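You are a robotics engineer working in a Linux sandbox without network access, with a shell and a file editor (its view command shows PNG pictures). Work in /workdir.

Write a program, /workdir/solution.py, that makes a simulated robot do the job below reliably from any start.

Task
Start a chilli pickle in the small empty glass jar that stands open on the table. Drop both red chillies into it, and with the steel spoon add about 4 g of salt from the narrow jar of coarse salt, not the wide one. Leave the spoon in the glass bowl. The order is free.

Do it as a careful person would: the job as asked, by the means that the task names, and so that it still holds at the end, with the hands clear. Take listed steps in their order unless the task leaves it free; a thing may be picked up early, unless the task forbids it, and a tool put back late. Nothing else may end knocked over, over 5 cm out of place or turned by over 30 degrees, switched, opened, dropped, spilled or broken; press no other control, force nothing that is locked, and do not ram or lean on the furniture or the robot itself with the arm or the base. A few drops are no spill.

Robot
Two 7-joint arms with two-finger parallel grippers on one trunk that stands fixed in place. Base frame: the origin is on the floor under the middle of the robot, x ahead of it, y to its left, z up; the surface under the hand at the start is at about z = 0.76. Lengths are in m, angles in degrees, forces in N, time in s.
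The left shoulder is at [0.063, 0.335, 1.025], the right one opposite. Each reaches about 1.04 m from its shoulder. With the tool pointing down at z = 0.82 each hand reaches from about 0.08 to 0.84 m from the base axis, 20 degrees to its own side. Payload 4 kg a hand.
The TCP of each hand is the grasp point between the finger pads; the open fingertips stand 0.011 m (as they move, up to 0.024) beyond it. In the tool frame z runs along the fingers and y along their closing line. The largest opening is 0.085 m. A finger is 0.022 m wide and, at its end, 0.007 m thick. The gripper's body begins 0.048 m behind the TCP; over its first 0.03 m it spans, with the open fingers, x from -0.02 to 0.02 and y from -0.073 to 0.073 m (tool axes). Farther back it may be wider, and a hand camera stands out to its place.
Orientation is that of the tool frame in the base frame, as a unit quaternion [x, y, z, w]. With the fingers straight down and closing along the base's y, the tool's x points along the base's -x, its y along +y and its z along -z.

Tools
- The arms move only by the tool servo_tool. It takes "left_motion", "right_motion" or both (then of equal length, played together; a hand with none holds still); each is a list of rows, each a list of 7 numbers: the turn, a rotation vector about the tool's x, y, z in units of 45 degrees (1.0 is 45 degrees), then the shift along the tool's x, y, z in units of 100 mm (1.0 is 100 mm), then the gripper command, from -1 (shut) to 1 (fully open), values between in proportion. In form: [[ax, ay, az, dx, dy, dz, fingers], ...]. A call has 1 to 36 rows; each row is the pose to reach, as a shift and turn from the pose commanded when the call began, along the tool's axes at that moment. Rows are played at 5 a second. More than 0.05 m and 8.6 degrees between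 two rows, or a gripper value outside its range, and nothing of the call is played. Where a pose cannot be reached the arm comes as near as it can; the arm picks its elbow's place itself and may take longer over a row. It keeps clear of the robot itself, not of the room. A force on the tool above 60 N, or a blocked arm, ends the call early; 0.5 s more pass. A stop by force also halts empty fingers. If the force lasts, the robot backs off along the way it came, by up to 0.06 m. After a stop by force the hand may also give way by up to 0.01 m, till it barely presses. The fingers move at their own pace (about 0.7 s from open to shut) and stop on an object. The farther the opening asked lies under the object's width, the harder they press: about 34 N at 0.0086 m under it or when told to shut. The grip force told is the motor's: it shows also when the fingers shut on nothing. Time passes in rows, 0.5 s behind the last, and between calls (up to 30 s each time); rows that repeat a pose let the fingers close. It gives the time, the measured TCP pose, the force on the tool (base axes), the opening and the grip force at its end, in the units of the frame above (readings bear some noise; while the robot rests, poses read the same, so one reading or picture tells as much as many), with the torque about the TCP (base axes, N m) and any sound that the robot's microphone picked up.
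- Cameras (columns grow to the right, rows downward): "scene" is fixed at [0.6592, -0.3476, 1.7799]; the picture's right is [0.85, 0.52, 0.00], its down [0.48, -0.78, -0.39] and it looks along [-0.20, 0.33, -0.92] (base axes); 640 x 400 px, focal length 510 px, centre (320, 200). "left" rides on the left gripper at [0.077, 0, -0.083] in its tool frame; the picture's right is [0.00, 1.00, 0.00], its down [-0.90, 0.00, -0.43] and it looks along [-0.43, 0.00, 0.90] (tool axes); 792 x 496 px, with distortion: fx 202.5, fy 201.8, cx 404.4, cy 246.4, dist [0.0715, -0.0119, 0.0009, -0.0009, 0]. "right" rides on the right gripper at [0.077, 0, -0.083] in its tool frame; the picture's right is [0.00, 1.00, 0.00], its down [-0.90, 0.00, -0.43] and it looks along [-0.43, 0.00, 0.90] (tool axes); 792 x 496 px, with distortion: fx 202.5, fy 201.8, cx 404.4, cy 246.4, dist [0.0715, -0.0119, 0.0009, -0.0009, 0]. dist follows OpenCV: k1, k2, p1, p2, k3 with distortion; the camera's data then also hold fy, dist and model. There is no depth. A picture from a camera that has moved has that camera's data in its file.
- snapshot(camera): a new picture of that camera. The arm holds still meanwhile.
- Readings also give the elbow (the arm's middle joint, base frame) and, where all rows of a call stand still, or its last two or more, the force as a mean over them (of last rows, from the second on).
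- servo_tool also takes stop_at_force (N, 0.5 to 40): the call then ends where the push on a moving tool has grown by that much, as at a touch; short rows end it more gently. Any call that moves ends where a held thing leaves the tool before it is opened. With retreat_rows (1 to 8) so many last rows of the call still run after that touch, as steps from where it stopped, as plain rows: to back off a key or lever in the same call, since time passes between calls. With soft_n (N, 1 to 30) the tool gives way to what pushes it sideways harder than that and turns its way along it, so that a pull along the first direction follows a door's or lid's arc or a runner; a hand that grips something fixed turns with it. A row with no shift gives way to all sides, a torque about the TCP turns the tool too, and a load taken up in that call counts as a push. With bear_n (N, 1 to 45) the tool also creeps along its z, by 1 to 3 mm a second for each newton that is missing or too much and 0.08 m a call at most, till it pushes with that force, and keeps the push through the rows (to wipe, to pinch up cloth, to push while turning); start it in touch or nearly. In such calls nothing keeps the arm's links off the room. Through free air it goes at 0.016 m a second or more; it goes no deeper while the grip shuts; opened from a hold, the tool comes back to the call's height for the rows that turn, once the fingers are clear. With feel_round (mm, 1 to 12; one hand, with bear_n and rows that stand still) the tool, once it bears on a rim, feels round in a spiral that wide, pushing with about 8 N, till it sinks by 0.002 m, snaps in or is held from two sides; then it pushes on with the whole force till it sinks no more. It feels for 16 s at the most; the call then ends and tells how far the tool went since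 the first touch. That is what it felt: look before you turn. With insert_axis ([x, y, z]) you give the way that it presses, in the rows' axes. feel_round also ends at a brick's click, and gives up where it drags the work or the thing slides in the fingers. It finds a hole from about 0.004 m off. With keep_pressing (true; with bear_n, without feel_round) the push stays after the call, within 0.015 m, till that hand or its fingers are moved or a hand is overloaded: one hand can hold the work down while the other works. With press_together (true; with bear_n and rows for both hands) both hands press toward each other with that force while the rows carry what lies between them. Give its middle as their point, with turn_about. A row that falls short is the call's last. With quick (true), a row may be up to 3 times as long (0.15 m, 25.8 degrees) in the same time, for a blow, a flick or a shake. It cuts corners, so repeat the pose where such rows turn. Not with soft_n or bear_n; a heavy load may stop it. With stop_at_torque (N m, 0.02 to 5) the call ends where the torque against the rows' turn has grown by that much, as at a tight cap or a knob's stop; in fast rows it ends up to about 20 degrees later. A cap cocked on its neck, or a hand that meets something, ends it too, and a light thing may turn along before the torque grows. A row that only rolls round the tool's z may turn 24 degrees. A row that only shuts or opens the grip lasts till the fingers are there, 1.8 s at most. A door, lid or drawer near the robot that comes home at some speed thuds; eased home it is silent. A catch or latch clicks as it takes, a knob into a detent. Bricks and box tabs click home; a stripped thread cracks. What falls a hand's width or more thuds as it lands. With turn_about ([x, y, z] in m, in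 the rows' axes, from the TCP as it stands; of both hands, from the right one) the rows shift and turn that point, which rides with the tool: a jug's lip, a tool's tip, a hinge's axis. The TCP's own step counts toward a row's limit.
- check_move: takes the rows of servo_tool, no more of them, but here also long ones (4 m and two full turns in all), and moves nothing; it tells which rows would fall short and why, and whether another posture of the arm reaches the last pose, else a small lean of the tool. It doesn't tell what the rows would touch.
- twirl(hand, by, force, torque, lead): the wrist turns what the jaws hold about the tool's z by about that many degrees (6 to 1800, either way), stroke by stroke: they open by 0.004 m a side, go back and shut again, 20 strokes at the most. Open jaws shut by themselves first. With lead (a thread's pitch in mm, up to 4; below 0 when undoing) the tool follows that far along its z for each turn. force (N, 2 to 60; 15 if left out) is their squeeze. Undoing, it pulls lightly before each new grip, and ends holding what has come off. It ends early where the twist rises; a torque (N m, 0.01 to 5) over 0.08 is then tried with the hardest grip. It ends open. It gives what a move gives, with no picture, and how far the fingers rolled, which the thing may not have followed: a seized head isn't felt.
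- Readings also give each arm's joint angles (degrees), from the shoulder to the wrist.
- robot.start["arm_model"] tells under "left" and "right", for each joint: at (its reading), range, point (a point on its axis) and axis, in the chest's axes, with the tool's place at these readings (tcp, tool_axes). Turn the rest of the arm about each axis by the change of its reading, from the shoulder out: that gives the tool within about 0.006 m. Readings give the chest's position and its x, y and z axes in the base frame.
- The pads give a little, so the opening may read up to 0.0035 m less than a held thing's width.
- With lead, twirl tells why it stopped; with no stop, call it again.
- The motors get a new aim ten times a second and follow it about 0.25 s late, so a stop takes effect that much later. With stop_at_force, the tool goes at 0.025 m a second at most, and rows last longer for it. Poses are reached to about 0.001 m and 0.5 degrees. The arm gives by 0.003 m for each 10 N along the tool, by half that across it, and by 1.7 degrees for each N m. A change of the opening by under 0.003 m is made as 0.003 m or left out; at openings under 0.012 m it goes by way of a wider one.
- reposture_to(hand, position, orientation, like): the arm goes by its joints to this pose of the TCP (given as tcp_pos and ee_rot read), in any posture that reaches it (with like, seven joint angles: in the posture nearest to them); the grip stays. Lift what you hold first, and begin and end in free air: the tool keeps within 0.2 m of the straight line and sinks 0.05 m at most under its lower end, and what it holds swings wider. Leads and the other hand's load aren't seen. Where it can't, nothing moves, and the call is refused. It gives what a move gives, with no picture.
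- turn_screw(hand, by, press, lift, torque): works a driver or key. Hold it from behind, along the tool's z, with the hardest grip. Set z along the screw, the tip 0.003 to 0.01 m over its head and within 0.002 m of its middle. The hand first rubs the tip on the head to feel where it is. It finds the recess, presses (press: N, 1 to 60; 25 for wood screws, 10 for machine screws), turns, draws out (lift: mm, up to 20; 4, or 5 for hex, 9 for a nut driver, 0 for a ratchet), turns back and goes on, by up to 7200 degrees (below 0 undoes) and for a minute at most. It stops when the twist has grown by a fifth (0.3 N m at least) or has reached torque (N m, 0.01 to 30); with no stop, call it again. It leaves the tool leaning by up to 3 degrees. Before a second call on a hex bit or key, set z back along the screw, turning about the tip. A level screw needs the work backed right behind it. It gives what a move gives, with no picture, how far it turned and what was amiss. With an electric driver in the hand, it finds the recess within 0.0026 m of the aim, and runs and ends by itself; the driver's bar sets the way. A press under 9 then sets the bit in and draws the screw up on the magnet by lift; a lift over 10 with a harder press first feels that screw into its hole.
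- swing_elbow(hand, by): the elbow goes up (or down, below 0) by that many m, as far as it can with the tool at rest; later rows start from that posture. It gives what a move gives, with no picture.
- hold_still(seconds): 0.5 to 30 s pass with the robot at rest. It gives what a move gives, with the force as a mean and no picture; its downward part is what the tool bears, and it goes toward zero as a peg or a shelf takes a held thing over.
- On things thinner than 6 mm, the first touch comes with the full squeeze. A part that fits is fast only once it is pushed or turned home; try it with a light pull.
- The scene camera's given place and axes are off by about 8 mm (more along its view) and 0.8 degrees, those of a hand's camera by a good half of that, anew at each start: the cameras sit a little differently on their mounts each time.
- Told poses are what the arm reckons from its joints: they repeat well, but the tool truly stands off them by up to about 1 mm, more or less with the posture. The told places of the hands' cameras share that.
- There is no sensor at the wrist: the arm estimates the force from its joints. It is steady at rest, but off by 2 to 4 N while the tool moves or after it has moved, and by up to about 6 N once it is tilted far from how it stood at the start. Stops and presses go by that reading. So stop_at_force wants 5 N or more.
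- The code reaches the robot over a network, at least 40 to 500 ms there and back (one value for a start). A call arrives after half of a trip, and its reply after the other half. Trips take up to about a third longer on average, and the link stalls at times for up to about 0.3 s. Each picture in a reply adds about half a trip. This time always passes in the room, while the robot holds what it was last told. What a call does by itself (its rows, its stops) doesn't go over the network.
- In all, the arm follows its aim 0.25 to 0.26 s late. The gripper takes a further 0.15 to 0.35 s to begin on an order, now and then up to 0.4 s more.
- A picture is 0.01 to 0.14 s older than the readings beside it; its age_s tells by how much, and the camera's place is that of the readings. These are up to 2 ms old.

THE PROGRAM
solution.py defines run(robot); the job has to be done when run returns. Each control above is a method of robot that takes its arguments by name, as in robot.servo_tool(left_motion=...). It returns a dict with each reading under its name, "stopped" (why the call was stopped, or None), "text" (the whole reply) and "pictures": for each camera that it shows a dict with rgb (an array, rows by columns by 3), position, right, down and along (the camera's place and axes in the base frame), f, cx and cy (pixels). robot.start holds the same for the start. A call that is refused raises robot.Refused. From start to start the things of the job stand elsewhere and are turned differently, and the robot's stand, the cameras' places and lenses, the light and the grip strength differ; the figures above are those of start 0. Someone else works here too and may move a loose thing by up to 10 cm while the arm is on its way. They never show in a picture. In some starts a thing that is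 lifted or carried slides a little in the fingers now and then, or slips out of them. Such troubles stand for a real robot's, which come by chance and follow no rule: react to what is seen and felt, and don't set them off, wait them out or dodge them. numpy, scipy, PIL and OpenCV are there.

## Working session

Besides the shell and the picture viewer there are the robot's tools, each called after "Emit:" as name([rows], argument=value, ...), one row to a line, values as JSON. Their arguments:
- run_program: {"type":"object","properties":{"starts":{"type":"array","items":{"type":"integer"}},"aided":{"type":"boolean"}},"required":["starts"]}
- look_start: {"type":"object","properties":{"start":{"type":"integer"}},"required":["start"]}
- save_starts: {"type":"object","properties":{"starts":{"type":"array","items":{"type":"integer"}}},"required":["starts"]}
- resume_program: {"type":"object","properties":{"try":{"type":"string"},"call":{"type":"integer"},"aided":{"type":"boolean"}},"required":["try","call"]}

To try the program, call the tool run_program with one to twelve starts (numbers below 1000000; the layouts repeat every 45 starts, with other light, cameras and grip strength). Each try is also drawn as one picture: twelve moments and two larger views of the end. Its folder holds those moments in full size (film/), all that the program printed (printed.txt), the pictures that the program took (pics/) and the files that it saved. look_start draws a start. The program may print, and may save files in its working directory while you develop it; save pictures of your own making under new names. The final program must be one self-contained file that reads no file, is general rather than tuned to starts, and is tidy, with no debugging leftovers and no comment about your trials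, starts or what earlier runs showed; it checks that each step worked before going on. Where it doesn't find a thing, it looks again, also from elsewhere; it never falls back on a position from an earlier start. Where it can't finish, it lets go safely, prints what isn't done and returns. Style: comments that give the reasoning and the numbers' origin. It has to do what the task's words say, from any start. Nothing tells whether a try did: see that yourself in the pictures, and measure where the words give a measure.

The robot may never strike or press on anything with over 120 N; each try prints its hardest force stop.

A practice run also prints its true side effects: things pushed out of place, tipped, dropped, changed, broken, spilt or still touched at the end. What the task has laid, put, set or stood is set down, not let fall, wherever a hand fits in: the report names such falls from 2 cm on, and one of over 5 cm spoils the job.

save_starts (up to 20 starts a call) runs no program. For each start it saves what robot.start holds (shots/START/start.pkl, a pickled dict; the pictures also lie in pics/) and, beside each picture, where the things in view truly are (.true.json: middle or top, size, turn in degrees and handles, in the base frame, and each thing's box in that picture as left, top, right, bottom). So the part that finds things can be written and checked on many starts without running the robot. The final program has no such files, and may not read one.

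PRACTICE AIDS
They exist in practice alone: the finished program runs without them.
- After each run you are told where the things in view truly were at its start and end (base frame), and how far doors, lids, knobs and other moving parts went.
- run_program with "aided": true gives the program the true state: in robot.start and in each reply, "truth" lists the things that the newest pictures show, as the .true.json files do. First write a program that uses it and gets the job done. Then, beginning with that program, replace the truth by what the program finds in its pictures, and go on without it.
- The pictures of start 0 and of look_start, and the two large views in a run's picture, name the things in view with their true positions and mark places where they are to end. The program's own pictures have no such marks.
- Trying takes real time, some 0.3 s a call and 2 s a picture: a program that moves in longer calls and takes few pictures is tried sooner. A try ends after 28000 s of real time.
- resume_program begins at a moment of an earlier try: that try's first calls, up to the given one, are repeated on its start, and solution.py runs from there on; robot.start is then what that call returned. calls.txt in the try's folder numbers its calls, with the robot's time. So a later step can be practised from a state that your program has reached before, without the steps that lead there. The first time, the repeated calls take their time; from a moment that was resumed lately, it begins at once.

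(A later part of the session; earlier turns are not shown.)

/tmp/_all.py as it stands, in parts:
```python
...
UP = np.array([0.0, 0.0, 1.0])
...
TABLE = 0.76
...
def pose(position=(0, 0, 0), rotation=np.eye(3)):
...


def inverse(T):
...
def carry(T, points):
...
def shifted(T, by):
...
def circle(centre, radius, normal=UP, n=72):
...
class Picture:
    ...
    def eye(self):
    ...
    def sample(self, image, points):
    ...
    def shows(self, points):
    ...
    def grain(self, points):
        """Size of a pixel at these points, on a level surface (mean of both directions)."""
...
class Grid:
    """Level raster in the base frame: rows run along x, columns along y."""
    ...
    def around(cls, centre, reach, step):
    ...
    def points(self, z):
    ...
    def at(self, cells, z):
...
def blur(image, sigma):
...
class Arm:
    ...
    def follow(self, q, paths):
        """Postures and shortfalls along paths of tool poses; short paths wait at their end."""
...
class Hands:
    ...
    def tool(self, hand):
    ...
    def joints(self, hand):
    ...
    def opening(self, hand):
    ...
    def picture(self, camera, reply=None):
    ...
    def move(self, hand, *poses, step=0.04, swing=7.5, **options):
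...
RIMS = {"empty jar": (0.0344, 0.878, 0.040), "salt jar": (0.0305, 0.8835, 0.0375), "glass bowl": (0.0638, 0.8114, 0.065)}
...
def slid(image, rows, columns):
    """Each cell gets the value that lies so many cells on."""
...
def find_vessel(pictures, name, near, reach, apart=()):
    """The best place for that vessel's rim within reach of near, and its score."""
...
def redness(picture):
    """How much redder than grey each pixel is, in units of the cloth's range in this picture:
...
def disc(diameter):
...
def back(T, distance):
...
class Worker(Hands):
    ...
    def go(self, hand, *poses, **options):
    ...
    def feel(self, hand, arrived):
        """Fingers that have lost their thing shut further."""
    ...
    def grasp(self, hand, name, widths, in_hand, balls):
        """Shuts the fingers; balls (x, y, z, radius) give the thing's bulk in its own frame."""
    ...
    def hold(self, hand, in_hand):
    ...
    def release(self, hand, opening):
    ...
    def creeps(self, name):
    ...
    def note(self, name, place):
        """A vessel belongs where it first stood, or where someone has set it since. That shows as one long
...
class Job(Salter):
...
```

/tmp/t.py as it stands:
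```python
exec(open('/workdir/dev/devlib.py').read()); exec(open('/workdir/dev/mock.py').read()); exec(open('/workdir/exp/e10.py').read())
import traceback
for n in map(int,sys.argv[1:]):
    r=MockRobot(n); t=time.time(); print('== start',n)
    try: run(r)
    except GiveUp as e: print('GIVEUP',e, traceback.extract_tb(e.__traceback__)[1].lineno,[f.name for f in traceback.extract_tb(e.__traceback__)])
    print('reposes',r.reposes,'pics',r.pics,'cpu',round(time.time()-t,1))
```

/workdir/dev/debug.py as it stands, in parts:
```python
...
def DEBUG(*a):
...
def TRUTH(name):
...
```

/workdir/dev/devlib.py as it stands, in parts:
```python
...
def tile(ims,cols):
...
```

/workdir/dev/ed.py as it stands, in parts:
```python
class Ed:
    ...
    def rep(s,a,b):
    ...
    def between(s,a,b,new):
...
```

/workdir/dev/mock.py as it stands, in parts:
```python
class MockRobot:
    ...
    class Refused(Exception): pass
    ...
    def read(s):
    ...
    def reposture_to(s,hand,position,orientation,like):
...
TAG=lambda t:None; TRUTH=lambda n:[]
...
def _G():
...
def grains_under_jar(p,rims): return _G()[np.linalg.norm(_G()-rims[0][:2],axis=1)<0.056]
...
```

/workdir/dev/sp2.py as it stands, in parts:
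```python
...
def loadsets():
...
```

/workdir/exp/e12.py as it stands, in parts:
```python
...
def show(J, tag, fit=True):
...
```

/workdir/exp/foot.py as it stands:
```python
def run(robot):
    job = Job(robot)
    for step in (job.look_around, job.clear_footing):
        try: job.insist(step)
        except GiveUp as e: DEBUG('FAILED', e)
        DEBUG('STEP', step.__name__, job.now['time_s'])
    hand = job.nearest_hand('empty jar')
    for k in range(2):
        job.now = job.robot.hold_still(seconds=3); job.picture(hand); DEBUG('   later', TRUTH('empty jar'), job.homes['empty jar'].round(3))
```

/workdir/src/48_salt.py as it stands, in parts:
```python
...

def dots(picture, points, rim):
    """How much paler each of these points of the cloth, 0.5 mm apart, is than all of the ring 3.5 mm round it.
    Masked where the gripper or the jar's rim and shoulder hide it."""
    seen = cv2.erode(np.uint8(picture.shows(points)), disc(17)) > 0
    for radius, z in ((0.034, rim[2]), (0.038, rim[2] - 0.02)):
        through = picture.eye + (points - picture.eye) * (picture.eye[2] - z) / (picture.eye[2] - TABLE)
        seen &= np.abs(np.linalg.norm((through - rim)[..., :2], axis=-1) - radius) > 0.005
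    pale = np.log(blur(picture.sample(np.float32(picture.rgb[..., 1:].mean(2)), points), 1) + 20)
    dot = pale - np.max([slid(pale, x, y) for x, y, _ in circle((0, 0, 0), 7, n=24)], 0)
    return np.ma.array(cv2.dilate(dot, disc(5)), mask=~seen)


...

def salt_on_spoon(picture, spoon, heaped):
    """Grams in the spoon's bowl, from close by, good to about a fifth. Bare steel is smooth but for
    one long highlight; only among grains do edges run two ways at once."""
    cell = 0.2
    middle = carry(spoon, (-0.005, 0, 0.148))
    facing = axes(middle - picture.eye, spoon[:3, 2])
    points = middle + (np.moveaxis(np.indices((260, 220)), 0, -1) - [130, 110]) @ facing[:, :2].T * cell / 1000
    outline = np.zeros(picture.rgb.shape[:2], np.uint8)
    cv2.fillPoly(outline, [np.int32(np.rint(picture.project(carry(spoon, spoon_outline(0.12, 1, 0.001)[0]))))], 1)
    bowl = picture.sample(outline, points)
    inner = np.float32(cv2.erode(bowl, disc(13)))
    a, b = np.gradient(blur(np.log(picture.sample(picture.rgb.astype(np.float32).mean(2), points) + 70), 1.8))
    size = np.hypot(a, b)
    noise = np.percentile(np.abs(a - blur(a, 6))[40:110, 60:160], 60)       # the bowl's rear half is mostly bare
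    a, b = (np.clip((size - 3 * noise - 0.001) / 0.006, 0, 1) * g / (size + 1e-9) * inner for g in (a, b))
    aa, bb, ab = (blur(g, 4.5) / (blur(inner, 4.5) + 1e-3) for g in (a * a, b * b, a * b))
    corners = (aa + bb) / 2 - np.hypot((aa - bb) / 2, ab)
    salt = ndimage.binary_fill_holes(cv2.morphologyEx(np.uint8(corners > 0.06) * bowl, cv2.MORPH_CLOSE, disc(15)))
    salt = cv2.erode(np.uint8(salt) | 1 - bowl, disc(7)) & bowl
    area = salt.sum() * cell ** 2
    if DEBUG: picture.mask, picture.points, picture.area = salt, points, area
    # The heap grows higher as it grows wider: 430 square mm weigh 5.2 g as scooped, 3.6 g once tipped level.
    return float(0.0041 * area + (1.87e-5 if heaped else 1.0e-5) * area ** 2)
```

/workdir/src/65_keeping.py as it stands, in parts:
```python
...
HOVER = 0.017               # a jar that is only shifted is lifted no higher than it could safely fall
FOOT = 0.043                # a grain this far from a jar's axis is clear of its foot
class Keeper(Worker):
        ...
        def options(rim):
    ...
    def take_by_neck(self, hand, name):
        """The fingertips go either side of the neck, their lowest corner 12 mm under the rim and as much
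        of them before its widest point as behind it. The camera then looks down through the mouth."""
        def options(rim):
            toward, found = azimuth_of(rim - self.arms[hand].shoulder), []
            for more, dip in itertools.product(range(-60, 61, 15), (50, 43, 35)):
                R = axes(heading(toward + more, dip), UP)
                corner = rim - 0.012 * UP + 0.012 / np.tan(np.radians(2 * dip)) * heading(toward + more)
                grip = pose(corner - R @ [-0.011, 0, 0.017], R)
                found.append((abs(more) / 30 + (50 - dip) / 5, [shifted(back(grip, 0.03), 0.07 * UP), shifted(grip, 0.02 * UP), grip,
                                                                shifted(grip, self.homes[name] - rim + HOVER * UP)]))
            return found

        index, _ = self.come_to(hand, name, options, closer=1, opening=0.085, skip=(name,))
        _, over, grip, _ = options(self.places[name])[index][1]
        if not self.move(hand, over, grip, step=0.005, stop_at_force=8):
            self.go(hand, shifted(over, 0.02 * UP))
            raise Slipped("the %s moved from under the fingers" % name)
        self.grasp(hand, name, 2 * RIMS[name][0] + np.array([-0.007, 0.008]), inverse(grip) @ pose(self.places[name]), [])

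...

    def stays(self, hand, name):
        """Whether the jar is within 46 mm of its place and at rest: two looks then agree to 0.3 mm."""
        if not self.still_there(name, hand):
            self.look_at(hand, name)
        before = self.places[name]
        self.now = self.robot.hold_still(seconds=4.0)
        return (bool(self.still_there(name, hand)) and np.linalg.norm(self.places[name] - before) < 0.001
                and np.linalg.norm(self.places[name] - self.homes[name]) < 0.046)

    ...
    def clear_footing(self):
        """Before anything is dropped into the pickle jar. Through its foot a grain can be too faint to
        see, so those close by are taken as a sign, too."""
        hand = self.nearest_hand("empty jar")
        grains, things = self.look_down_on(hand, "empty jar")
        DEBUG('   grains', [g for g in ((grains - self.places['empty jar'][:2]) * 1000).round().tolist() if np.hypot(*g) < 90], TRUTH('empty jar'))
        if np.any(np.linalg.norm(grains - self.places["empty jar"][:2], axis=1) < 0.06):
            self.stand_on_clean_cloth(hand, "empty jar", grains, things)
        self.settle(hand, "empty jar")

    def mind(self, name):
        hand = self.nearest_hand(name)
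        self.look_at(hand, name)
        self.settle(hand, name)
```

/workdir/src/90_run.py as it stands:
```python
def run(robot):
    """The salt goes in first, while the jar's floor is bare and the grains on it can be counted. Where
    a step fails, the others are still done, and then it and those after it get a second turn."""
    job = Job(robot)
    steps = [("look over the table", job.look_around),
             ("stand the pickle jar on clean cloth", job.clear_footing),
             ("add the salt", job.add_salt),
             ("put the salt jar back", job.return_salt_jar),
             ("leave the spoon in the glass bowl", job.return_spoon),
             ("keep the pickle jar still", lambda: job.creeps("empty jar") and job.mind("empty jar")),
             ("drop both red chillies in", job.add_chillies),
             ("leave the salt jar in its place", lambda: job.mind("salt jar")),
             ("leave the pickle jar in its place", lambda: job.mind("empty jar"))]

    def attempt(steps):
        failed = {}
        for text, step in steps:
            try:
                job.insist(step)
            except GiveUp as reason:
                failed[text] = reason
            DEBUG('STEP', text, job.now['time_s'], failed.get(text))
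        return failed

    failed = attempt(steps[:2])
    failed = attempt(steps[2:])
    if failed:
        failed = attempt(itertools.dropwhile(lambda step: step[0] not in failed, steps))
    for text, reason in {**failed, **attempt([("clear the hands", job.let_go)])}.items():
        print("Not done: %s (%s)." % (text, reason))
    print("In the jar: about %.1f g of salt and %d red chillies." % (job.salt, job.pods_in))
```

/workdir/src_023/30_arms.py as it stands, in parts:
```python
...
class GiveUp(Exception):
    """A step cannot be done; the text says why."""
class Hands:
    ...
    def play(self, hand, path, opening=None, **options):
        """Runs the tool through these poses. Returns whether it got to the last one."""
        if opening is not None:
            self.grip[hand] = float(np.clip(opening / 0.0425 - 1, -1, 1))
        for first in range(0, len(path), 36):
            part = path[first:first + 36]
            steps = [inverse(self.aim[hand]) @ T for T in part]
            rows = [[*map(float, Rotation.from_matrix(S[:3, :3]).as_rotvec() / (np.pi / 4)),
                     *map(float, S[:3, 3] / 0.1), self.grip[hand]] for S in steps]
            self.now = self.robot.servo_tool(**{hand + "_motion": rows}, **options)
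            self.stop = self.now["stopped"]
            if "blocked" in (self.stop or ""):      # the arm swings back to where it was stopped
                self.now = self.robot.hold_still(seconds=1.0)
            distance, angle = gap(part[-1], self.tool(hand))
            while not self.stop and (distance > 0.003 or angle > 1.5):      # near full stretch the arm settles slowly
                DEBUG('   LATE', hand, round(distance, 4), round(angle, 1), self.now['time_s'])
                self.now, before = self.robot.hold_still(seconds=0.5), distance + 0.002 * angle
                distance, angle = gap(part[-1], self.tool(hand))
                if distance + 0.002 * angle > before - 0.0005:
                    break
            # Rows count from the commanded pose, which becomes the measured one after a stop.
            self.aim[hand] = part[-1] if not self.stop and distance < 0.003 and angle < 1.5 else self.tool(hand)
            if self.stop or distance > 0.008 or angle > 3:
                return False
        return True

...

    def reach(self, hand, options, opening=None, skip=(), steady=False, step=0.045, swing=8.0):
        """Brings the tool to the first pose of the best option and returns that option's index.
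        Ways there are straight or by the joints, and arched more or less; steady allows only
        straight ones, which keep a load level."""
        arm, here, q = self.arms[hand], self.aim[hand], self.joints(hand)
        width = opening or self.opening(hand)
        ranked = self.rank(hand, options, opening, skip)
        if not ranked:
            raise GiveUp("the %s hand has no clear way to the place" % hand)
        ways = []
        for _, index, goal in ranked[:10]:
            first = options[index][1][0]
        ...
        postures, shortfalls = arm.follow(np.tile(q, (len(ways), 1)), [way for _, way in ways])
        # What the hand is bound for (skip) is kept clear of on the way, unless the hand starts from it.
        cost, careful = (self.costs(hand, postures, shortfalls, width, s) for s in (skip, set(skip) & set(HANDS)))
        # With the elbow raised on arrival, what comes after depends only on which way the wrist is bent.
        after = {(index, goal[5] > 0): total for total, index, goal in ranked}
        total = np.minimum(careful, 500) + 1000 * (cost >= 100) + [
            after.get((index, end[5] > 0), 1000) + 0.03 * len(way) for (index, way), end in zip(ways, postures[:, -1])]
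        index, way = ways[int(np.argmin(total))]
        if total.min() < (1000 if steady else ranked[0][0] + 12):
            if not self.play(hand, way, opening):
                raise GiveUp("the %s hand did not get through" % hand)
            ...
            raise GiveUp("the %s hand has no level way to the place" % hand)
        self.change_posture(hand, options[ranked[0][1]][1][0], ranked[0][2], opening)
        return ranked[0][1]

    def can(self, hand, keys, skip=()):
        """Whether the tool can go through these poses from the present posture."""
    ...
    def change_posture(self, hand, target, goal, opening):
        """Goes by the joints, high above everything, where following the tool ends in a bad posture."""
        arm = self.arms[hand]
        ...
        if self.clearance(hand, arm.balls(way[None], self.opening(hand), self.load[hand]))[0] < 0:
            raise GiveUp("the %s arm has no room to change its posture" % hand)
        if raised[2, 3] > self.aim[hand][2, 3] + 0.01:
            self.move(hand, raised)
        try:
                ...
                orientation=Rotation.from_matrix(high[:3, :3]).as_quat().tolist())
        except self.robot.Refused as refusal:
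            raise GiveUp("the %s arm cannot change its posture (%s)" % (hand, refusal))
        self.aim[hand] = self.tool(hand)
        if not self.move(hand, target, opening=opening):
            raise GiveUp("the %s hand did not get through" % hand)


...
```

```bash
cd /workdir; cat > /tmp/a3.py <<'E'
exec(open('/workdir/dev/sp2.py').read())
sets=[S for S in loadsets() if S['kind']=='through']
pairs=[]
for A,B in zip(sets,sets[1:]):
    if A['s']==B['s'] and np.linalg.norm(A['rims'][0]-B['rims'][0])<0.002:
        for i in range(3): pairs.append((A['s'],A['k']+i,B['k']+i,A['pics'][i],B['pics'][i],B['rims'][i]))
for s,ka,kb,pa,pb,rim in pairs:
    g=Grid.around(rim,0.07,0.0005); pts=g.points(TABLE+0.001)
    a,b=[np.log(blur(p.sample(np.float32(p.rgb[...,1:].mean(2)),pts),1)+20) for p in (pa,pb)]
    r=np.linalg.norm((pts-rim)[...,:2],axis=-1)
    d=b-a
    ring=[slid(d,x,y) for x,y,_ in circle((0,0,0),7,n=24)]
    b2=b-blur(d,12)
    out=[]
    for name,sc in (('ring',(d-np.max(ring,0),np.min(ring,0)-d)),('dil',(b2-cv2.dilate(a,disc(5)),a-cv2.dilate(b2,disc(5)))),
                    ('both',(np.minimum(d-np.max(ring,0),b2-cv2.dilate(a,disc(5))),np.minimum(np.min(ring,0)-d,a-cv2.dilate(b2,disc(5)))))):
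        L=[]
        for sg,x in zip('+-',sc):
            x=x*(r<0.056); pk=(x==cv2.dilate(x,disc(13)))&(x>0.03)
            L+=[(float(x[i,j]),sg,int(r[i,j]*1000)) for i,j in zip(*np.nonzero(pk))]
        L.sort(reverse=True); out.append(name+' '+' '.join('%s%.2f@%d'%(sg,v,rr) for v,sg,rr in L[:6]))
    print(s,ka,kb); [print('     ',o) for o in out]
E
python3 /tmp/a3.py
```

```text
23 15 18
      ring -0.87@29 +0.75@38 +0.19@47 -0.18@46 +0.15@53 +0.12@46
      dil -0.86@29 +0.79@38 +0.07@29 +0.07@53 +0.06@40 +0.06@28
      both -0.86@29 +0.75@38 +0.06@40 +0.06@30 +0.05@53 -0.04@7
23 16 19
      ring +0.51@42 +0.13@40 +0.12@54 +0.10@54 +0.09@54 -0.09@39
      dil +0.57@42 +0.10@41 -0.10@38 +0.06@55 +0.06@42 -0.06@50
      both +0.51@42 +0.10@41 -0.08@38 +0.05@55 +0.04@53 -0.04@49
23 17 20
      ring +0.41@44 +0.17@49 +0.14@40 -0.13@55 +0.12@48 +0.09@40
      dil +0.65@44 -0.07@38 +0.07@40 -0.06@55 +0.06@54 -0.05@52
      both +0.41@44 +0.07@40 +0.05@27 -0.04@48 -0.04@30 -0.04@40
23 18 21
      ring -0.76@38 +0.26@38 -0.24@53 -0.23@45 +0.18@51 -0.15@48
      dil -0.77@38 +0.25@39 +0.06@48 -0.06@48 +0.06@40 -0.06@39
      both -0.76@38 +0.24@39 +0.06@46 -0.05@46 -0.05@52 +0.05@48
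23 19 22
      ring -0.55@42 -0.11@41 -0.09@53 +0.08@55 -0.08@52 -0.08@39
      dil -0.56@42 +0.08@38 -0.07@41 -0.07@53 -0.06@41 +0.06@48
      both -0.55@42 -0.07@41 -0.07@52 +0.05@49 +0.05@38 +0.05@40
23 20 23
      ring +0.51@26 -0.44@45 -0.18@54 +0.15@52 -0.13@40 -0.12@50
      dil -0.66@44 +0.48@26 -0.09@54 -0.08@53 +0.07@53 +0.06@49
      both +0.48@26 -0.44@45 -0.08@53 +0.07@53 +0.06@39 -0.05@54
20 15 18
      ring -0.46@9 +0.43@38 -0.34@15 +0.29@13 -0.05@39 -0.05@39
      dil +0.51@38 -0.41@9 -0.33@15 +0.26@13 +0.03@44 -0.03@34
      both +0.43@38 -0.41@9 -0.33@15 +0.26@13
20 16 19
      ring -0.44@20 +0.42@23 -0.32@12 +0.30@10 +0.09@34 +0.08@39
      dil +0.42@23 -0.38@20 -0.32@11 +0.27@10 -0.03@15 -0.03@14
      both +0.42@23 -0.38@20 -0.32@12 +0.27@10
20 17 20
      ring +0.42@27 -0.39@23 +0.27@2 -0.22@24 -0.15@48 -0.12@39
      dil +0.43@27 -0.33@23 +0.25@2 -0.21@24 -0.08@47 -0.06@40
      both +0.42@27 -0.33@23 +0.25@2 -0.21@24 -0.07@47 -0.06@40
20 18 21
      ring +0.44@37 -0.44@38 +0.35@24 -0.27@13 -0.05@44 +0.05@24
      dil -0.50@38 +0.45@37 -0.26@13 +0.21@24 -0.04@34 -0.03@22
      both +0.44@37 -0.44@38 -0.26@13 +0.21@24 -0.03@22 -0.03@34
20 19 22
      ring -0.44@23 -0.30@10 -0.19@33 +0.09@39 -0.09@50 -0.05@37
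      dil -0.43@23 -0.27@10 -0.09@34 -0.04@39 +0.04@42 +0.03@53
      both -0.43@23 -0.27@10 -0.09@34
20 20 23
      ring -0.44@27 +0.34@39 +0.28@45 -0.27@2 +0.18@36 +0.04@20
      dil -0.43@27 +0.27@45 -0.25@2 +0.21@39 +0.04@40 +0.04@38
      both -0.43@27 +0.27@45 -0.25@2 +0.21@39 +0.04@37 +0.03@43
4 57 60
      ring -0.71@18 +0.63@42 +0.50@38 -0.41@48 -0.18@48 +0.15@50
      dil -0.75@18 +0.58@42 +0.48@38 -0.43@48 -0.12@48 -0.08@50
      both -0.71@18 +0.58@42 +0.48@38 -0.41@48 -0.12@48 -0.07@49
4 58 61
      ring -0.71@21 +0.60@28 -0.44@33 +0.17@39 -0.16@48 +0.13@50
      dil -0.72@21 +0.54@27 -0.39@33 +0.18@39 +0.10@49 +0.07@48
      both -0.71@21 +0.54@27 -0.39@33 +0.17@39 -0.06@48 +0.05@49
4 59 62
      ring -0.70@7 +0.59@34 -0.42@37 +0.38@31 +0.11@54 -0.11@52
      dil -0.72@8 +0.55@34 +0.40@31 -0.40@37 -0.09@49 -0.07@49
      both -0.70@7 +0.55@34 -0.40@37 +0.38@31 -0.07@49 +0.05@47
4 81 84
      ring -0.61@18 -0.13@55 +0.11@55 -0.10@42 +0.09@44 -0.07@44
      dil -0.59@18 +0.12@44 -0.11@41 -0.07@55 +0.06@54 -0.06@54
      both -0.59@18 -0.09@41 -0.07@55 +0.05@55 +0.04@53 +0.04@45
4 82 85
      ring +0.69@30 -0.55@9 -0.12@45 -0.10@49 -0.08@45 +0.08@35
      dil +0.69@30 -0.58@9 -0.08@39 -0.08@27 -0.08@34 -0.07@29
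      both +0.69@30 -0.55@9 +0.07@15 -0.06@27 -0.05@35 +0.05@32
4 83 86
      ring -0.67@9 -0.10@55 -0.09@52 +0.07@38 +0.06@46 -0.06@52
      dil -0.63@9 -0.05@20 +0.05@55 +0.05@36 -0.05@51 +0.05@55
      both -0.63@9 +0.05@37 +0.04@55 +0.04@55 +0.04@5 +0.03@55
4 101 104
      ring -0.09@49 -0.08@34 -0.07@14 -0.06@36 +0.05@24 +0.05@18
      dil -0.08@48 -0.06@13 -0.06@35 +0.05@24 -0.04@17 +0.04@33
      both -0.07@48 -0.06@14 +0.05@24 -0.05@35 +0.04@22 -0.04@47
4 102 105
      ring -0.07@18 +0.07@45 -0.06@49 -0.06@33 +0.05@38 -0.05@16
      dil -0.06@16 -0.05@34 -0.05@34 -0.04@12 -0.04@27 -0.04@18
      both -0.05@16 -0.04@18 -0.04@28 +0.04@15 -0.04@28 +0.04@34
4 103 106
      ring -0.11@50 +0.08@47 -0.06@18 -0.06@17 -0.05@52 +0.05@49
      dil -0.06@32 -0.05@6 -0.05@17 -0.05@19 +0.04@33 -0.04@35
      both -0.05@19 -0.05@17 -0.04@33 +0.04@55 +0.04@30 -0.04@22
```

```bash
cd /workdir; cp -r src src_024
cat > /tmp/e1.py <<'E'
exec(open('/workdir/dev/ed.py').read())
e=Ed('src/48_salt.py')
e.between('def dots(picture, points, rim):','def salt_on_spoon(', '''def pallor(picture, points, rim):
    """Log brightness of these points of the cloth, 0.5 mm apart, in green and blue, where salt stands out most.
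    Also where they are in view: not behind the gripper, or the jar's rim and shoulder."""
    seen = cv2.erode(np.uint8(picture.shows(points)), disc(17)) > 0
    for radius, z in ((0.034, rim[2]), (0.038, rim[2] - 0.02)):
        through = picture.eye + (points - picture.eye) * (picture.eye[2] - z) / (picture.eye[2] - TABLE)
        seen &= np.abs(np.linalg.norm((through - rim)[..., :2], axis=-1) - radius) > 0.005
    return np.log(blur(picture.sample(np.float32(picture.rgb[..., 1:].mean(2)), points), 1) + 20), seen


def middles(grid, mask):
    parts, count = ndimage.label(mask)
    return grid.at(np.reshape(ndimage.center_of_mass(mask, parts, range(1, count + 1)), (-1, 2)), 0)[:, :2]


def litter_round_jar(pictures, rim):
    """What lies under and round the standing jar: the places of stray grains, and of everything bigger.
    Glints on the glass lie elsewhere in each picture, and drop out of the median."""
    grid = Grid.around(rim, 0.17, 0.0005)
    points, layers = grid.points(TABLE + 0.001), []
    for p in pictures:
        pale, seen = pallor(p, points, rim)
        dot = cv2.dilate(pale - np.max([slid(pale, x, y) for x, y, _ in circle((0, 0, 0), 7, n=24)], 0), disc(5))
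        light = blur(p.sample(np.float32(p.rgb[..., 0]), points), 1)
        layers.append(np.ma.array([dot, p.sample(redness(p), points), light / np.median(light[seen])], mask=[~seen] * 3))
    dot, red, light = np.float32(np.ma.median(np.ma.stack(layers), 0).filled(0))
    # The cloth has red within 25 mm everywhere; a board or a saucer has none. Herbs are green, twigs dark.
    red = blur(red, 2)
    things = (cv2.morphologyEx(red, cv2.MORPH_CLOSE, disc(101)) < 0.3) | (red < -0.3) | (red > 1.5) | (light < 0.4)
    things &= np.linalg.norm((points - rim)[..., :2], axis=-1) > 0.045
    # A grain is 0.3 to 0.9 paler than all of the ring 3.5 mm round it, the cloth's own stitches hardly 0.24.
    return middles(grid, dot > 0.24), points[::4, ::4, :2][things[::4, ::4]]


def skipped_grains(before, after, rim):
    """The places that grains have left and those they have come to, between two pictures from one pose through
    the jar in the hand. With 1 mm of shift allowed for, those change by 0.2 or more, others by 0.12 at the most."""
    grid = Grid.around(rim, 0.056, 0.0005)
    points = grid.points(TABLE + 0.001)
    (then, seen), (now, _) = pallor(before, points, rim), pallor(after, points, rim)
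    now -= blur(now - then, 12)
    away = np.linalg.norm((points - rim)[..., :2], axis=-1)
    return (middles(grid, seen & (away < 0.046) & (then - cv2.dilate(now, disc(5)) > 0.15)),
            middles(grid, seen & (away < 0.056) & (now - cv2.dilate(then, disc(5)) > 0.15)))


''')
e=Ed('src/65_keeping.py')
e.between('''        self.grasp(hand, name, 2 * RIMS''','    def stays(self', '''        if self.creeps(name):       # it has moved on, and will by half as much again till the fingers are shut
            grip = shifted(grip, 1.5 * (self.rim_close_by(hand, name) - self.places[name]))
            self.move(hand, grip)
        self.grasp(hand, name, 2 * RIMS[name][0] + np.array([-0.007, 0.008]), inverse(grip) @ pose(self.places[name]), [])
        self.places[name] = self.rim_close_by(hand, name)
        self.hold(hand, inverse(grip) @ pose(self.places[name]))

    def rim_close_by(self, hand, name):
        place, score = find_vessel([self.picture(hand)], name, self.places[name], 0.025)
        DEBUG('   close by', place.round(4), (place - self.places[name]).round(4), round(score, 2), TRUTH(name))
        return place if score > 0.45 else self.places[name]

    def free_spots(self, hand, name, things):
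        """Places within 42 mm of the jar's own that the hand can bring it to, and the cost of each. Beyond
        0.93 m the shoulder lifts it only slowly."""
        home, rim, grip = self.homes[name][:2], self.places[name][:2], self.aim[hand]
        spots = Grid.around(home, 0.042, 0.003).points(0).reshape(-1, 3)[:, :2]
        spots = spots[np.linalg.norm(spots - home, axis=1) < 0.042]
        ways = [[shifted(grip, [*(spot - rim), HOVER])] for spot in spots]
        effort = self.costs(hand, *self.arms[hand].follow(np.tile(self.joints(hand), (len(ways), 1)), ways), self.opening(hand), (name,))
        walls = [circle((x, y, 0), radius + 0.015)[:, :2] for other, (x, y, radius, _) in self.room.glass.items() if other != name]
        room, shift = cKDTree(np.vstack([things, *walls, home + 1])).query(spots)[0], np.linalg.norm(spots - home, axis=1)
        stretch = np.linalg.norm(spots - self.arms[hand].shoulder[:2], axis=1)
        free = (effort < 100) & (room > FOOT) & (stretch < max(0.93, stretch[np.argmin(shift)] + 0.003)) | (shift < 0.001)
        return spots[free], (shift + 3 * np.maximum(0, 0.052 - room) + 0.5 * np.maximum(0, stretch - 0.93))[free]

    def stand_on_clean_cloth(self, hand, name, grains, things):
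        """Grains that a jar is lifted off skip away by up to 40 mm, and on the cloth's pale threads they hardly
        show. So the jar is dabbed on the best spot between two pictures, till nothing skips any more. The longer
        that takes, the further it may go to avoid a grain."""
        def over(spot, height):
            return shifted(grip, [*(spot - self.places[name][:2]), height])

        self.take_by_neck(hand, name)
        spots, costs = self.free_spots(hand, name, things)
        grip, spot, left, come = self.aim[hand], self.places[name][:2], *np.zeros((2, 0, 2))
        try:
            self.go(hand, over(spot, HOVER), step=0.015)
            for dabs in range(14):
                stayed = cKDTree(np.vstack([left, spot + 1])).query(grains)[0] > 0.004
                grains = np.vstack([grains[stayed & (np.linalg.norm(grains - spot, axis=1) > 0.037)], come])
                dirt = np.clip((FOOT + 0.004 - np.linalg.norm(spots[:, None] - grains, axis=-1)) / 0.004, 0, 1).sum(1)
                spot = spots[np.argmin(costs + (0.024 + 0.002 * dabs) * dirt)]
                self.go(hand, over(spot, HOVER), step=0.015)
                TAG('before')
                before = self.picture(hand)
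                self.feel(hand, self.move(hand, over(spot, -0.001), step=0.004, stop_at_force=8))
                self.go(hand, over(spot, HOVER), step=0.015)
                TAG('after')
                left, come = skipped_grains(before, self.picture(hand), np.array([*spot, RIMS[name][1] + HOVER]))
                DEBUG('   dab', dabs, ((spot - self.homes[name][:2]) * 1000).round(), 'left', ((left - spot) * 1000).round().tolist(), 'come', ((come - spot) * 1000).round().tolist(), TRUTH(name))
                if not len(left) and not len(come):
                    break
        finally:
            if self.held[hand]:
                self.move(hand, shifted(self.aim[hand], (grip[2, 3] - 0.001 - self.aim[hand][2, 3]) * UP), step=0.004, stop_at_force=8)
                self.release(hand, 0.085)
            self.note(name, np.array([*carry(self.tool(hand), self.in_hand[hand][:3, 3])[:2], RIMS[name][1]]))
            self.go(hand, shifted(self.aim[hand], 0.025 * UP), shifted(back(self.aim[hand], 0.03), 0.09 * UP), step=0.025)

''')
e.rep('axis=1) < 0.06):','axis=1) < 0.075):')
E
python3 /tmp/e1.py; cat dev/ed.py; sed -n 1,200p dev/t.py
```

```text
class Ed:
    def __init__(s,p): s.p='/workdir/'+p; s.s=open(s.p).read()
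    def rep(s,a,b):
        assert s.s.count(a)==1,(s.s.count(a),a)
        s.s=s.s.replace(a,b); open(s.p,'w').write(s.s)
    def between(s,a,b,new):
        i=s.s.index(a); j=s.s.index(b,i) if b else len(s.s)
        s.s=s.s[:i]+new+s.s[j:]; open(s.p,'w').write(s.s)
import sys
exec(open('/workdir/dev/devlib.py').read()); exec(open('/workdir/dev/mock.py').read()); exec(open(sys.argv[1]).read())
import traceback
if os.environ.get('Q'): DEBUG=lambda *a:print(*a) if a[0]=='STEP' and os.environ['Q']=='2' else None
if os.environ.get('V'):
    _p=Hands.play
    def _play(self,hand,path,*a,**k):
        r=_p(self,hand,path,*a,**k); T=self.tool(hand)
        print('     play',hand,len(path),T[:3,3].round(2),round(azimuth_of(T[:3,2])),round(dip_of(T[:3,2])),np.degrees(self.joints(hand)).round().astype(int).tolist(),[f.name for f in traceback.extract_stack()][2:5]); return r
    Hands.play=_play
for n in map(int,sys.argv[2:]):
    r=ROBOT=MockRobot(n); t=time.time(); print('== start',n)
    try: run(r)
    except GiveUp as e: print('GIVEUP',e, traceback.extract_tb(e.__traceback__)[1].lineno,[f.name for f in traceback.extract_tb(e.__traceback__)])
    print('t',r.t.__round__(),'reposes',r.reposes,'pics',r.pics,'cpu',round(time.time()-t,1))
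```

```bash
cd /workdir; cat dev/mock.py; cat dev/mt.sh dev/build.sh; grep -n "MISHAP\|BARRED" -B3 -A3 runs/021_start4/log.txt | cut -c1-250 | tail -60
```

```text
class MockRobot:
    """kinematics only; pictures come from a survey run, perception is patched by mockjob()"""
    class Refused(Exception): pass
    def __init__(s,n):
        s.start=pickle.load(open(f'/workdir/shots/{n}/start.pkl','rb')); s.now=dict(s.start); s.t=0; s.n=n
        s.arms={h:Arm(s.start,h) for h in HANDS}; s.q={h:np.radians(s.start[h+'_joint angles']) for h in HANDS}
        s.cmd={h:s.arms[h].forward(s.q[h])[0] for h in HANDS}; s.log=[]; s.block={h:0 for h in HANDS}; s.reposes=0; s.pics=0; s.now['stopped']=None
    def read(s):
        for h in HANDS:
            T=s.arms[h].forward(s.q[h])[0]; s.now[h+'_tcp_pos']=T[:3,3]; s.now[h+'_ee_rot']=Rotation.from_matrix(T[:3,:3]).as_quat(); s.now[h+'_joint angles']=np.degrees(s.q[h])
        s.now['time_s']=round(s.t,1); return dict(s.now)
    def snapshot(s,camera):
        s.t+=.4; s.pics+=1; d=dict(s.start['pictures'][camera]); C=s.arms[camera].forward(s.q[camera])[0]@CAM
        d.update(position=C[:3,3],right=C[:3,0],down=C[:3,1],along=C[:3,2]); return dict(pictures={camera:d},text='')
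    def hold_still(s,seconds): s.t+=seconds; return s.read()
    def servo_tool(s,**k):
        for h in HANDS:
            if h+'_motion' in k:
                rows=k[h+'_motion']; assert 1<=len(rows)<=36
                P=[s.cmd[h]@pose(np.array(r[3:6])*.1,Rotation.from_rotvec(np.array(r[:3])*np.pi/4).as_matrix()) for r in rows]
                for A,B in zip([s.cmd[h]]+P,P):
                    d,a=gap(A,B); assert d<=0.05 and a<=8.6,(d,a)
                qs,e=s.arms[h].follow(s.q[h][None],[route([s.cmd[h]]+P,0.02,4)]); s.q[h]=qs[0,-1]; s.cmd[h]=P[-1]
                if e.max()>0.003: print('   MOCK short',h,e.max(),np.degrees(s.q[h]).round()); s.cmd[h]=s.arms[h].forward(s.q[h])[0]
                s.now[h+'_gripper_width']=max(s.block[h],(rows[-1][6]+1)*0.0425); s.t+=len(rows)*.2+.9
        return s.read()
    def reposture_to(s,hand,position,orientation,like):
        T=pose(position,Rotation.from_quat(orientation).as_matrix()); q=s.arms[hand].approach(np.radians(like)[None],T[None],10)[0][0]
        s.t+=1+np.degrees(abs(q-s.q[hand]).max())/20; s.q[hand]=q; s.cmd[hand]=T; s.reposes+=1; return s.read()
def _swing(s,hand,by):
    u=s.arms[hand].upright([s.cmd[hand]]); s.q[hand]=u[0 if s.q[hand][5]>0 else 1]; s.t+=3; return s.read()
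MockRobot.swing_elbow=_swing
def _survey(self):
    n=self.robot.n; ROBOT.job=self
    self.look_from(VIEWS)
    real=glob.glob(f'/workdir/dev/cache_*_{n}.pkl')
    self.room.heights[:]=TABLE; P=self.room.grid.points(0)[...,:2]; T=truth(n)
    for t in T:
        if t['name'] not in RIMS and t['name'] not in('spoon','chilli') and t['foot_top_z'][1]>0.775 and max(t['size'][:2])<0.3:
            m=np.linalg.norm(P-t['centre'][:2],axis=-1)<min(t['size'][:2])/2+0.01; self.room.heights[m]=np.maximum(self.room.heights[m],min(0.885,t['foot_top_z'][1]+0.015))
    b=tfind(n,'glass bowl')[0]; R=turn(UP,b['yaw']+90); bc=np.array(b['centre'])
    for off,r,top in(((.192,.287),.068,.885),((-.148,.007),.045,.82),((-.098,.247),.08,.80),((.07,.27),.04,.83)):
        self.room.heights[np.linalg.norm(P-(bc+R@[*off,0])[:2],axis=-1)<r]=top
    if real: self.room.survey(survey(n,sorted(real)[-1].split('_')[-2]))
    for name in RIMS: self.note(name,np.array([*tfind(n,name)[0]['centre'][:2],RIMS[name][1]]))
    self.robot.spoon=leaning(self.places['glass bowl'],np.array([[b['yaw']+90+6.7,6.5,.0585,0]]))[0]
    self.room.cloth=self.room.heights==TABLE
    self.robot.pods=[pose([*t['centre'][:2],TABLE+POD_RADIUS],axes(UP,heading(t['yaw']+90))) for t in tfind(n,'chilli')[:2]]
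    self.robot.salt=0
def _grasp(self,hand,name,widths,in_hand,balls):
    self.robot.block[hand]=sum(widths)/2; _g(self,hand,name,widths,in_hand,balls)
    if name=='chilli':
        P=self.robot.pods; P.pop(int(np.argmin([gap(p,self.tool(hand))[0] for p in P])))
def _release(self,hand,opening):
    T=self.tool(hand)@self.in_hand[hand]
    if self.held[hand]=='spoon': self.robot.spoon=T
    if self.held[hand]=='chilli' and T[2,3]<0.8: self.robot.pods.append(T)
    self.robot.block[hand]=0; _r(self,hand,opening)
_g,_r=Job.grasp,Job.release
Job.survey=_survey; Job.grasp=_grasp; Job.release=_release
Job.still_there=lambda s,n,h,b=0:s.view(h)
TAG=lambda t:None; TRUTH=lambda n:[]
fit_held_spoon=lambda *a,**k:(None,0)
find_leaning_spoon=lambda p,b:(ROBOT.spoon,1)
find_chillies=lambda p,g:[x.copy() for x in ROBOT.pods if np.all((g.cell(x[:3,3])>0)&(g.cell(x[:3,3])<g.shape))]
find_vessel=lambda p,n,near,*a:(np.array([*near[:2],RIMS[n][1]]),1)
fit_held_jar=lambda p,g:(g,1)
def salt_on_spoon(p,s,heaped): return (3.3 if ROBOT.job.salt==0 else 0.7) if heaped else 0
def salt_in_jar(p,b,r): ROBOT.salt+=3.3 if ROBOT.salt==0 else 0.7; return ROBOT.salt
def red_in_jar(p,r): ROBOT.red=getattr(ROBOT,'red',0)+0.0003; return ROBOT.red
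if os.environ.get('T'):
    RNG=np.random.default_rng(int(os.environ['T']))
    def _there(s,name,hand,b=0):
        R=s.robot; R.true=getattr(R,'true',None) or dict(s.places); p=s.view(hand)
        if name in s.room.glass and RNG.random()<0.08:
            for _ in range(30):
                new=R.true[name]+RNG.uniform(0.03,0.1)*heading(RNG.uniform(0,360)); r=RIMS[name][2]+0.012
                if s.room.height(circle(new,r,n=16)).max()<=TABLE and all(np.linalg.norm((new-o)[:2])>r+RIMS[k][2] for k,o in R.true.items() if k!=name and k in s.room.glass):
                    print('  MOVED',name,(new-R.true[name]).round(3),[f.name for f in traceback.extract_stack()][-5:-1])
                    if name=='glass bowl' and s.held['right']!='spoon': R.spoon=shifted(R.spoon,new-R.true[name])
                    R.true[name]=new; return None
        return p if np.linalg.norm((s.places[name]-R.true[name])[:2])<0.012 else None
    Job.still_there=_there
    vessel_scores=lambda p,n,g,*a:np.exp(-np.sum((g.points(0)-ROBOT.true[n])[...,:2]**2,-1)/0.003**2)
    _servo=MockRobot.servo_tool
    def _slip(s,**k):
        r=_servo(s,**k)
        for h in HANDS:
            if h+'_motion' in k and s.block[h] and len(k[h+'_motion'])>2 and s.cmd[h][2,3]<0.96 and getattr(s,'fresh',0)>0:
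                s.fresh-=1
                if RNG.random()<0.25:
                    print('  SLIPS',h,JOB.held[h]); s.block[h]=0; r[h+'_gripper_width']=s.now[h+'_gripper_width']=0.0
                    if JOB.held[h]=='chilli': s.pods.append(s.lastpod)
        return r
    MockRobot.servo_tool=_slip
    def _grasp2(self,hand,name,widths,in_hand,balls):
        global JOB; JOB=self; _grasp(self,hand,name,widths,in_hand,balls); self.robot.fresh=1; self.robot.lastpod=self.tool(hand)@in_hand
    Job.grasp=_grasp2
    def _release2(self,hand,opening):
        if self.robot.block[hand]==0: _r(self,hand,opening)
        else:
            if self.held[hand]=='salt jar' and hasattr(self.robot,'true'): self.robot.true['salt jar']=(self.tool(hand)@self.in_hand[hand])[:3,3]
            _release(self,hand,opening)
    Job.release=_release2
    def fit_held_spoon(p,t,g):
        if RNG.random()<0.2: g=swung(shifted(g,[0,0,0.006]),np.array([0,0,.01]),[0,1,0],RNG.normal()*5)
        return g,1
    fit_held_jar=lambda p,g:(g,1 if RNG.random()>0.1 else 0.1)

_K=np.array([(666,163),(723,247),(619,258),(603,310),(624,297),(828,410),(710,428),(595,425),(633,460),(597,474),(495,472),(499,508),(503,533),(640,578),(430,195),(410,270),(458,266)],float)
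_K=np.column_stack([(_K[:,1]-400)/2000+0.3-.148,(_K[:,0]-600)/2000-0.2+.007,0*_K[:,0]])
def _G():
    if not hasattr(ROBOT,'G'):
        b=tfind(ROBOT.n,'glass bowl')[0]; R=turn(UP,b['yaw']+90); ROBOT.G=(_K@R.T+[*b['centre'][:2],0])[:,:2]
        ROBOT.board=(np.array([[x,y,0] for x in np.arange(.12,.35,.005) for y in np.arange(-.4,-.255,.005)])@R.T+[*b['centre'][:2],0])[:,:2]; ROBOT.rng=np.random.default_rng(ROBOT.n)
    return ROBOT.G
def litter_round_jar(p,rim): return _G().copy(),ROBOT.board
def grains_under_jar(p,rims): return _G()[np.linalg.norm(_G()-rims[0][:2],axis=1)<0.056]
_mv=Job.move
def _move(s,hand,*P,**k):
    r=_mv(s,hand,*P,**k)
    if k.get('stop_at_force')==8 and len(P) in(1,2) and abs(s.opening(hand)-0.07)<0.02 and s.tool(hand)[2,3]>0.87 and s.tool(hand)[2,3]<0.9 and abs(s.grip[hand])==1:
        G=_G()
        for g in G:
            if np.linalg.norm(g-s.tool(hand)[:2,3])<0.039: g+=ROBOT.rng.uniform(0.01,0.04)*heading(ROBOT.rng.uniform(0,360))[:2]
    return r
Job.move=_move
#!/bin/bash
# trouble mock over all standard layouts
cd /workdir
(T=$1 Q=1 python3 dev/t.py exp/none.py 0 2 3 5 7 8 9 10 11 12 13 14 15 > /tmp/m1.txt 2>&1 & T=$2 Q=1 python3 dev/t.py exp/none.py 1 4 6 17 19 20 21 22 23 24 26 27 28 29 > /tmp/m2.txt 2>&1; wait); cat /tmp/m1.txt /tmp/m2.txt | grep -v "^In the jar: about 4.0 g of salt and 2" | grep -v -E "Trying again.*slipped|SLIPS" | cut -c1-200
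#!/bin/bash
# build.sh [exp file] : solution.py = src/*.py + debug + experiment
cd /workdir; cat src/*.py dev/debug.py $1 > solution.py; python3 -m py_compile solution.py && wc -l solution.py
107-STEP put the salt jar back 227.0
108-      pic 36 left 232.9  ['look_from', 'show_spoon', 'lay_spoon_down']
109-   held spoon 0.189 [  0.0055   0.0001  -0.0075 -15.5656  -1.0726] 0.45 [-0.0395  0.0073  0.1543]
110:   BARRED right the right arm cannot change its posture (it found no way there; nothing moved) None
111:MISHAP the right arm cannot change its posture (it found no way there; nothing moved) 240.0 None [array([0.52, 0.33, 1.05]), array([ 0.598, -0.124,  1.05 ])]
112-      pic 37 left 244.4  ['look_from', 'show_spoon', 'lay_spoon_down']
113-   held spoon 0.187 [  0.0052   0.0002  -0.0058 -15.5064  -0.7185] 0.5 [-0.0397  0.0063  0.156 ]
114:   BARRED right the right arm cannot change its posture (it found no way there; nothing moved) None
115:MISHAP the right arm cannot change its posture (it found no way there; nothing moved) 251.6 None [array([0.52, 0.33, 1.05]), array([ 0.596, -0.122,  1.05 ])]
116-      pic 38 left 256.0  ['look_from', 'show_spoon', 'lay_spoon_down']
117-   held spoon 0.188 [  0.0051   0.0001  -0.0055 -15.5459  -0.6953] 0.5 [-0.0399  0.0062  0.1563]
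118:   BARRED right the right arm cannot change its posture (it found no way there; nothing moved) None
119:MISHAP the right arm cannot change its posture (it found no way there; nothing moved) 263.1 None [array([0.52, 0.33, 1.05]), array([ 0.595, -0.123,  1.05 ])]
120-STEP leave the spoon in the glass bowl 263.1
121-   pinch plans [(np.float64(14.1), 'left')]
122-      pic 39 left 270.0 pod ['view', 'pick_chilli', 'add_chillies']
```

```bash
cd /workdir; cat > /tmp/e2.py <<'E'
exec(open('/workdir/dev/ed.py').read())
e=Ed('src/30_arms.py')
e.rep('''steady=False, step=0.045, swing=8.0):
        """Brings the tool to the first pose of the best option and returns that option's index.
        Ways there are straight or by the joints, and arched more or less; steady allows only
        straight ones, which keep a load level."""''','''steady=False, step=0.045, swing=8.0, worse=12):
        """Brings the tool to the first pose of the best option and returns that option's index.
        Ways there are straight or by the joints, and arched more or less; steady allows only
        straight ones, which keep a load level. Where the best way ends worse than the best posture
        by that much, the arm changes its posture instead, if it can."""''')
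e.rep('''        if total.min() < (1000 if steady else ranked[0][0] + 12):''','''        if total.min() < (1000 if steady else min(ranked[0][0] + worse, 1000)):''')
e.rep('''        self.change_posture(hand, options[ranked[0][1]][1][0], ranked[0][2], opening)
        return ranked[0][1]
''','''        for _, index, goal in ranked[:4]:
            if self.change_posture(hand, options[index][1][0], goal, opening):
                return index
        if worse < 1000:
            return self.reach(hand, options, opening, skip, steady, step, swing, 1000)
        raise GiveUp("the %s arm cannot change its posture" % hand)
''')
e.rep('''        """Goes by the joints, high above everything, where following the tool ends in a bad posture."""''','''        """Goes by the joints, high above everything. Returns whether there was such a way."""''')
e.rep('''            raise GiveUp("the %s arm has no room to change its posture" % hand)
''','''            return False
''')
e.rep('''        except self.robot.Refused as refusal:
            raise GiveUp("the %s arm cannot change its posture (%s)" % (hand, refusal))
        self.aim[hand] = self.tool(hand)
        if not self.move(hand, target, opening=opening):
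            raise GiveUp("the %s hand did not get through" % hand)
''','''        except self.robot.Refused:
            DEBUG('   REFUSED reposture', hand, np.degrees(first).round(), np.degrees(like).round())
            return False
        self.aim[hand] = self.tool(hand)
        if not self.move(hand, target, opening=opening):
            raise GiveUp("the %s hand did not get through" % hand)
        return True
''')
e=Ed('src/90_run.py')
e.between('    job = Job(robot)','    def attempt','''    job = Job(robot)
    steps = [("look over the table", job.look_around),
             ("stand the pickle jar on clean cloth", job.clear_footing),
             ("add the salt", job.add_salt),
             ("put the salt jar back", job.return_salt_jar),
             ("leave the spoon in the glass bowl", job.return_spoon),
             ("keep the pickle jar still", job.stop_creeping),
             ("drop both red chillies in", job.add_chillies),
             ("leave the salt jar in its place", lambda: job.mind("salt jar")),
             ("leave the pickle jar in its place", lambda: job.mind("empty jar"))]

''')
e.between('    failed = attempt(steps[:2])','    for text, reason','''    failed = attempt(steps)
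    failed = attempt(itertools.dropwhile(lambda step: step[0] not in failed, steps))
''')
e=Ed('src/65_keeping.py')
e.rep('''    def mind(self, name):''','''    def stop_creeping(self):
        if self.creeps("empty jar"):
            self.mind("empty jar")

    def mind(self, name):''')
e=Ed('dev/mock.py')
e.rep("def grains_under_jar(p,rims): return _G()[np.linalg.norm(_G()-rims[0][:2],axis=1)<0.056]","""def skipped_grains(a,b,rim):
    m=np.linalg.norm(a.G-b.G,axis=1)>0.001; return a.G[m],b.G[m&(np.linalg.norm(b.G-rim[:2],axis=1)<0.056)]
_pic=Job.picture
def _pic2(s,*a):
    p=_pic(s,*a); p.G=_G().copy(); return p
Job.picture=_pic2""")
e.rep("    def reposture_to(s,hand,position,orientation,like):\n","    def reposture_to(s,hand,position,orientation,like):\n        if os.environ.get('R'): print('   refuse',[f.name for f in traceback.extract_stack()][-7:-2]); raise s.Refused('no')\n")
e.rep("ROBOT.rng.uniform(0.01,0.04)","ROBOT.rng.uniform(0.007,0.033)")
E
python3 /tmp/e2.py; python3 dev/t.py exp/foot.py 20 18 2>&1 | cut -c1-200 | grep -v "close by\|elbow"
```

```text
== start 20
STEP look_around 17.2
   grains [[-68.0, 57.0], [-63.0, 5.0], [-37.0, -3.0], [-43.0, 8.0], [22.0, 51.0], [20.0, -7.0], [38.0, 12.0], [45.0, -6.0], [44.0, -57.0], [62.0, -55.0]] []
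   grasp left empty jar 0.0693 0.0 [0.0, 0.0, 0.0] 32.4
   dab 0 [ -3. -15.] left [[13.0, 7.0]] come [[29.0, 15.0]] []
   dab 1 [ -3. -15.] left [[29.0, 15.0]] come [[39.0, 14.0]] []
   dab 2 [-12.   0.] left [[-39.0, 1.0], [-31.0, 8.0]] come [[-35.0, 31.0]] []
   dab 3 [-12.  -3.] left [] come [] []
STEP clear_footing 64.4
   later [] [0.832 0.019 0.878]
   later [] [0.832 0.019 0.878]
t 72 reposes 0 pics 23 cpu 1.8
== start 18
STEP look_around 16.6
   grains [[-45.0, -63.0], [-21.0, -51.0], [-33.0, -48.0], [-17.0, 29.0], [23.0, -13.0], [21.0, 13.0], [39.0, 5.0], [75.0, -32.0], [86.0, -18.0], [61.0, 57.0]] []
   grasp left empty jar 0.0693 0.1 [0.0, 0.0, 0.0] 31.6
   dab 0 [-9.  0.] left [[-12.0, 12.0], [1.0, 0.0]] come [[-33.0, 1.0], [15.0, 14.0]] []
   dab 1 [-3. 27.] left [[9.0, -13.0]] come [[7.0, -28.0]] []
   dab 2 [-15.  39.] left [] come [] []
STEP clear_footing 58.5
   later [] [0.996 0.13  0.878]
   later [] [0.996 0.13  0.878]
t 66 reposes 0 pics 21 cpu 2.9
```

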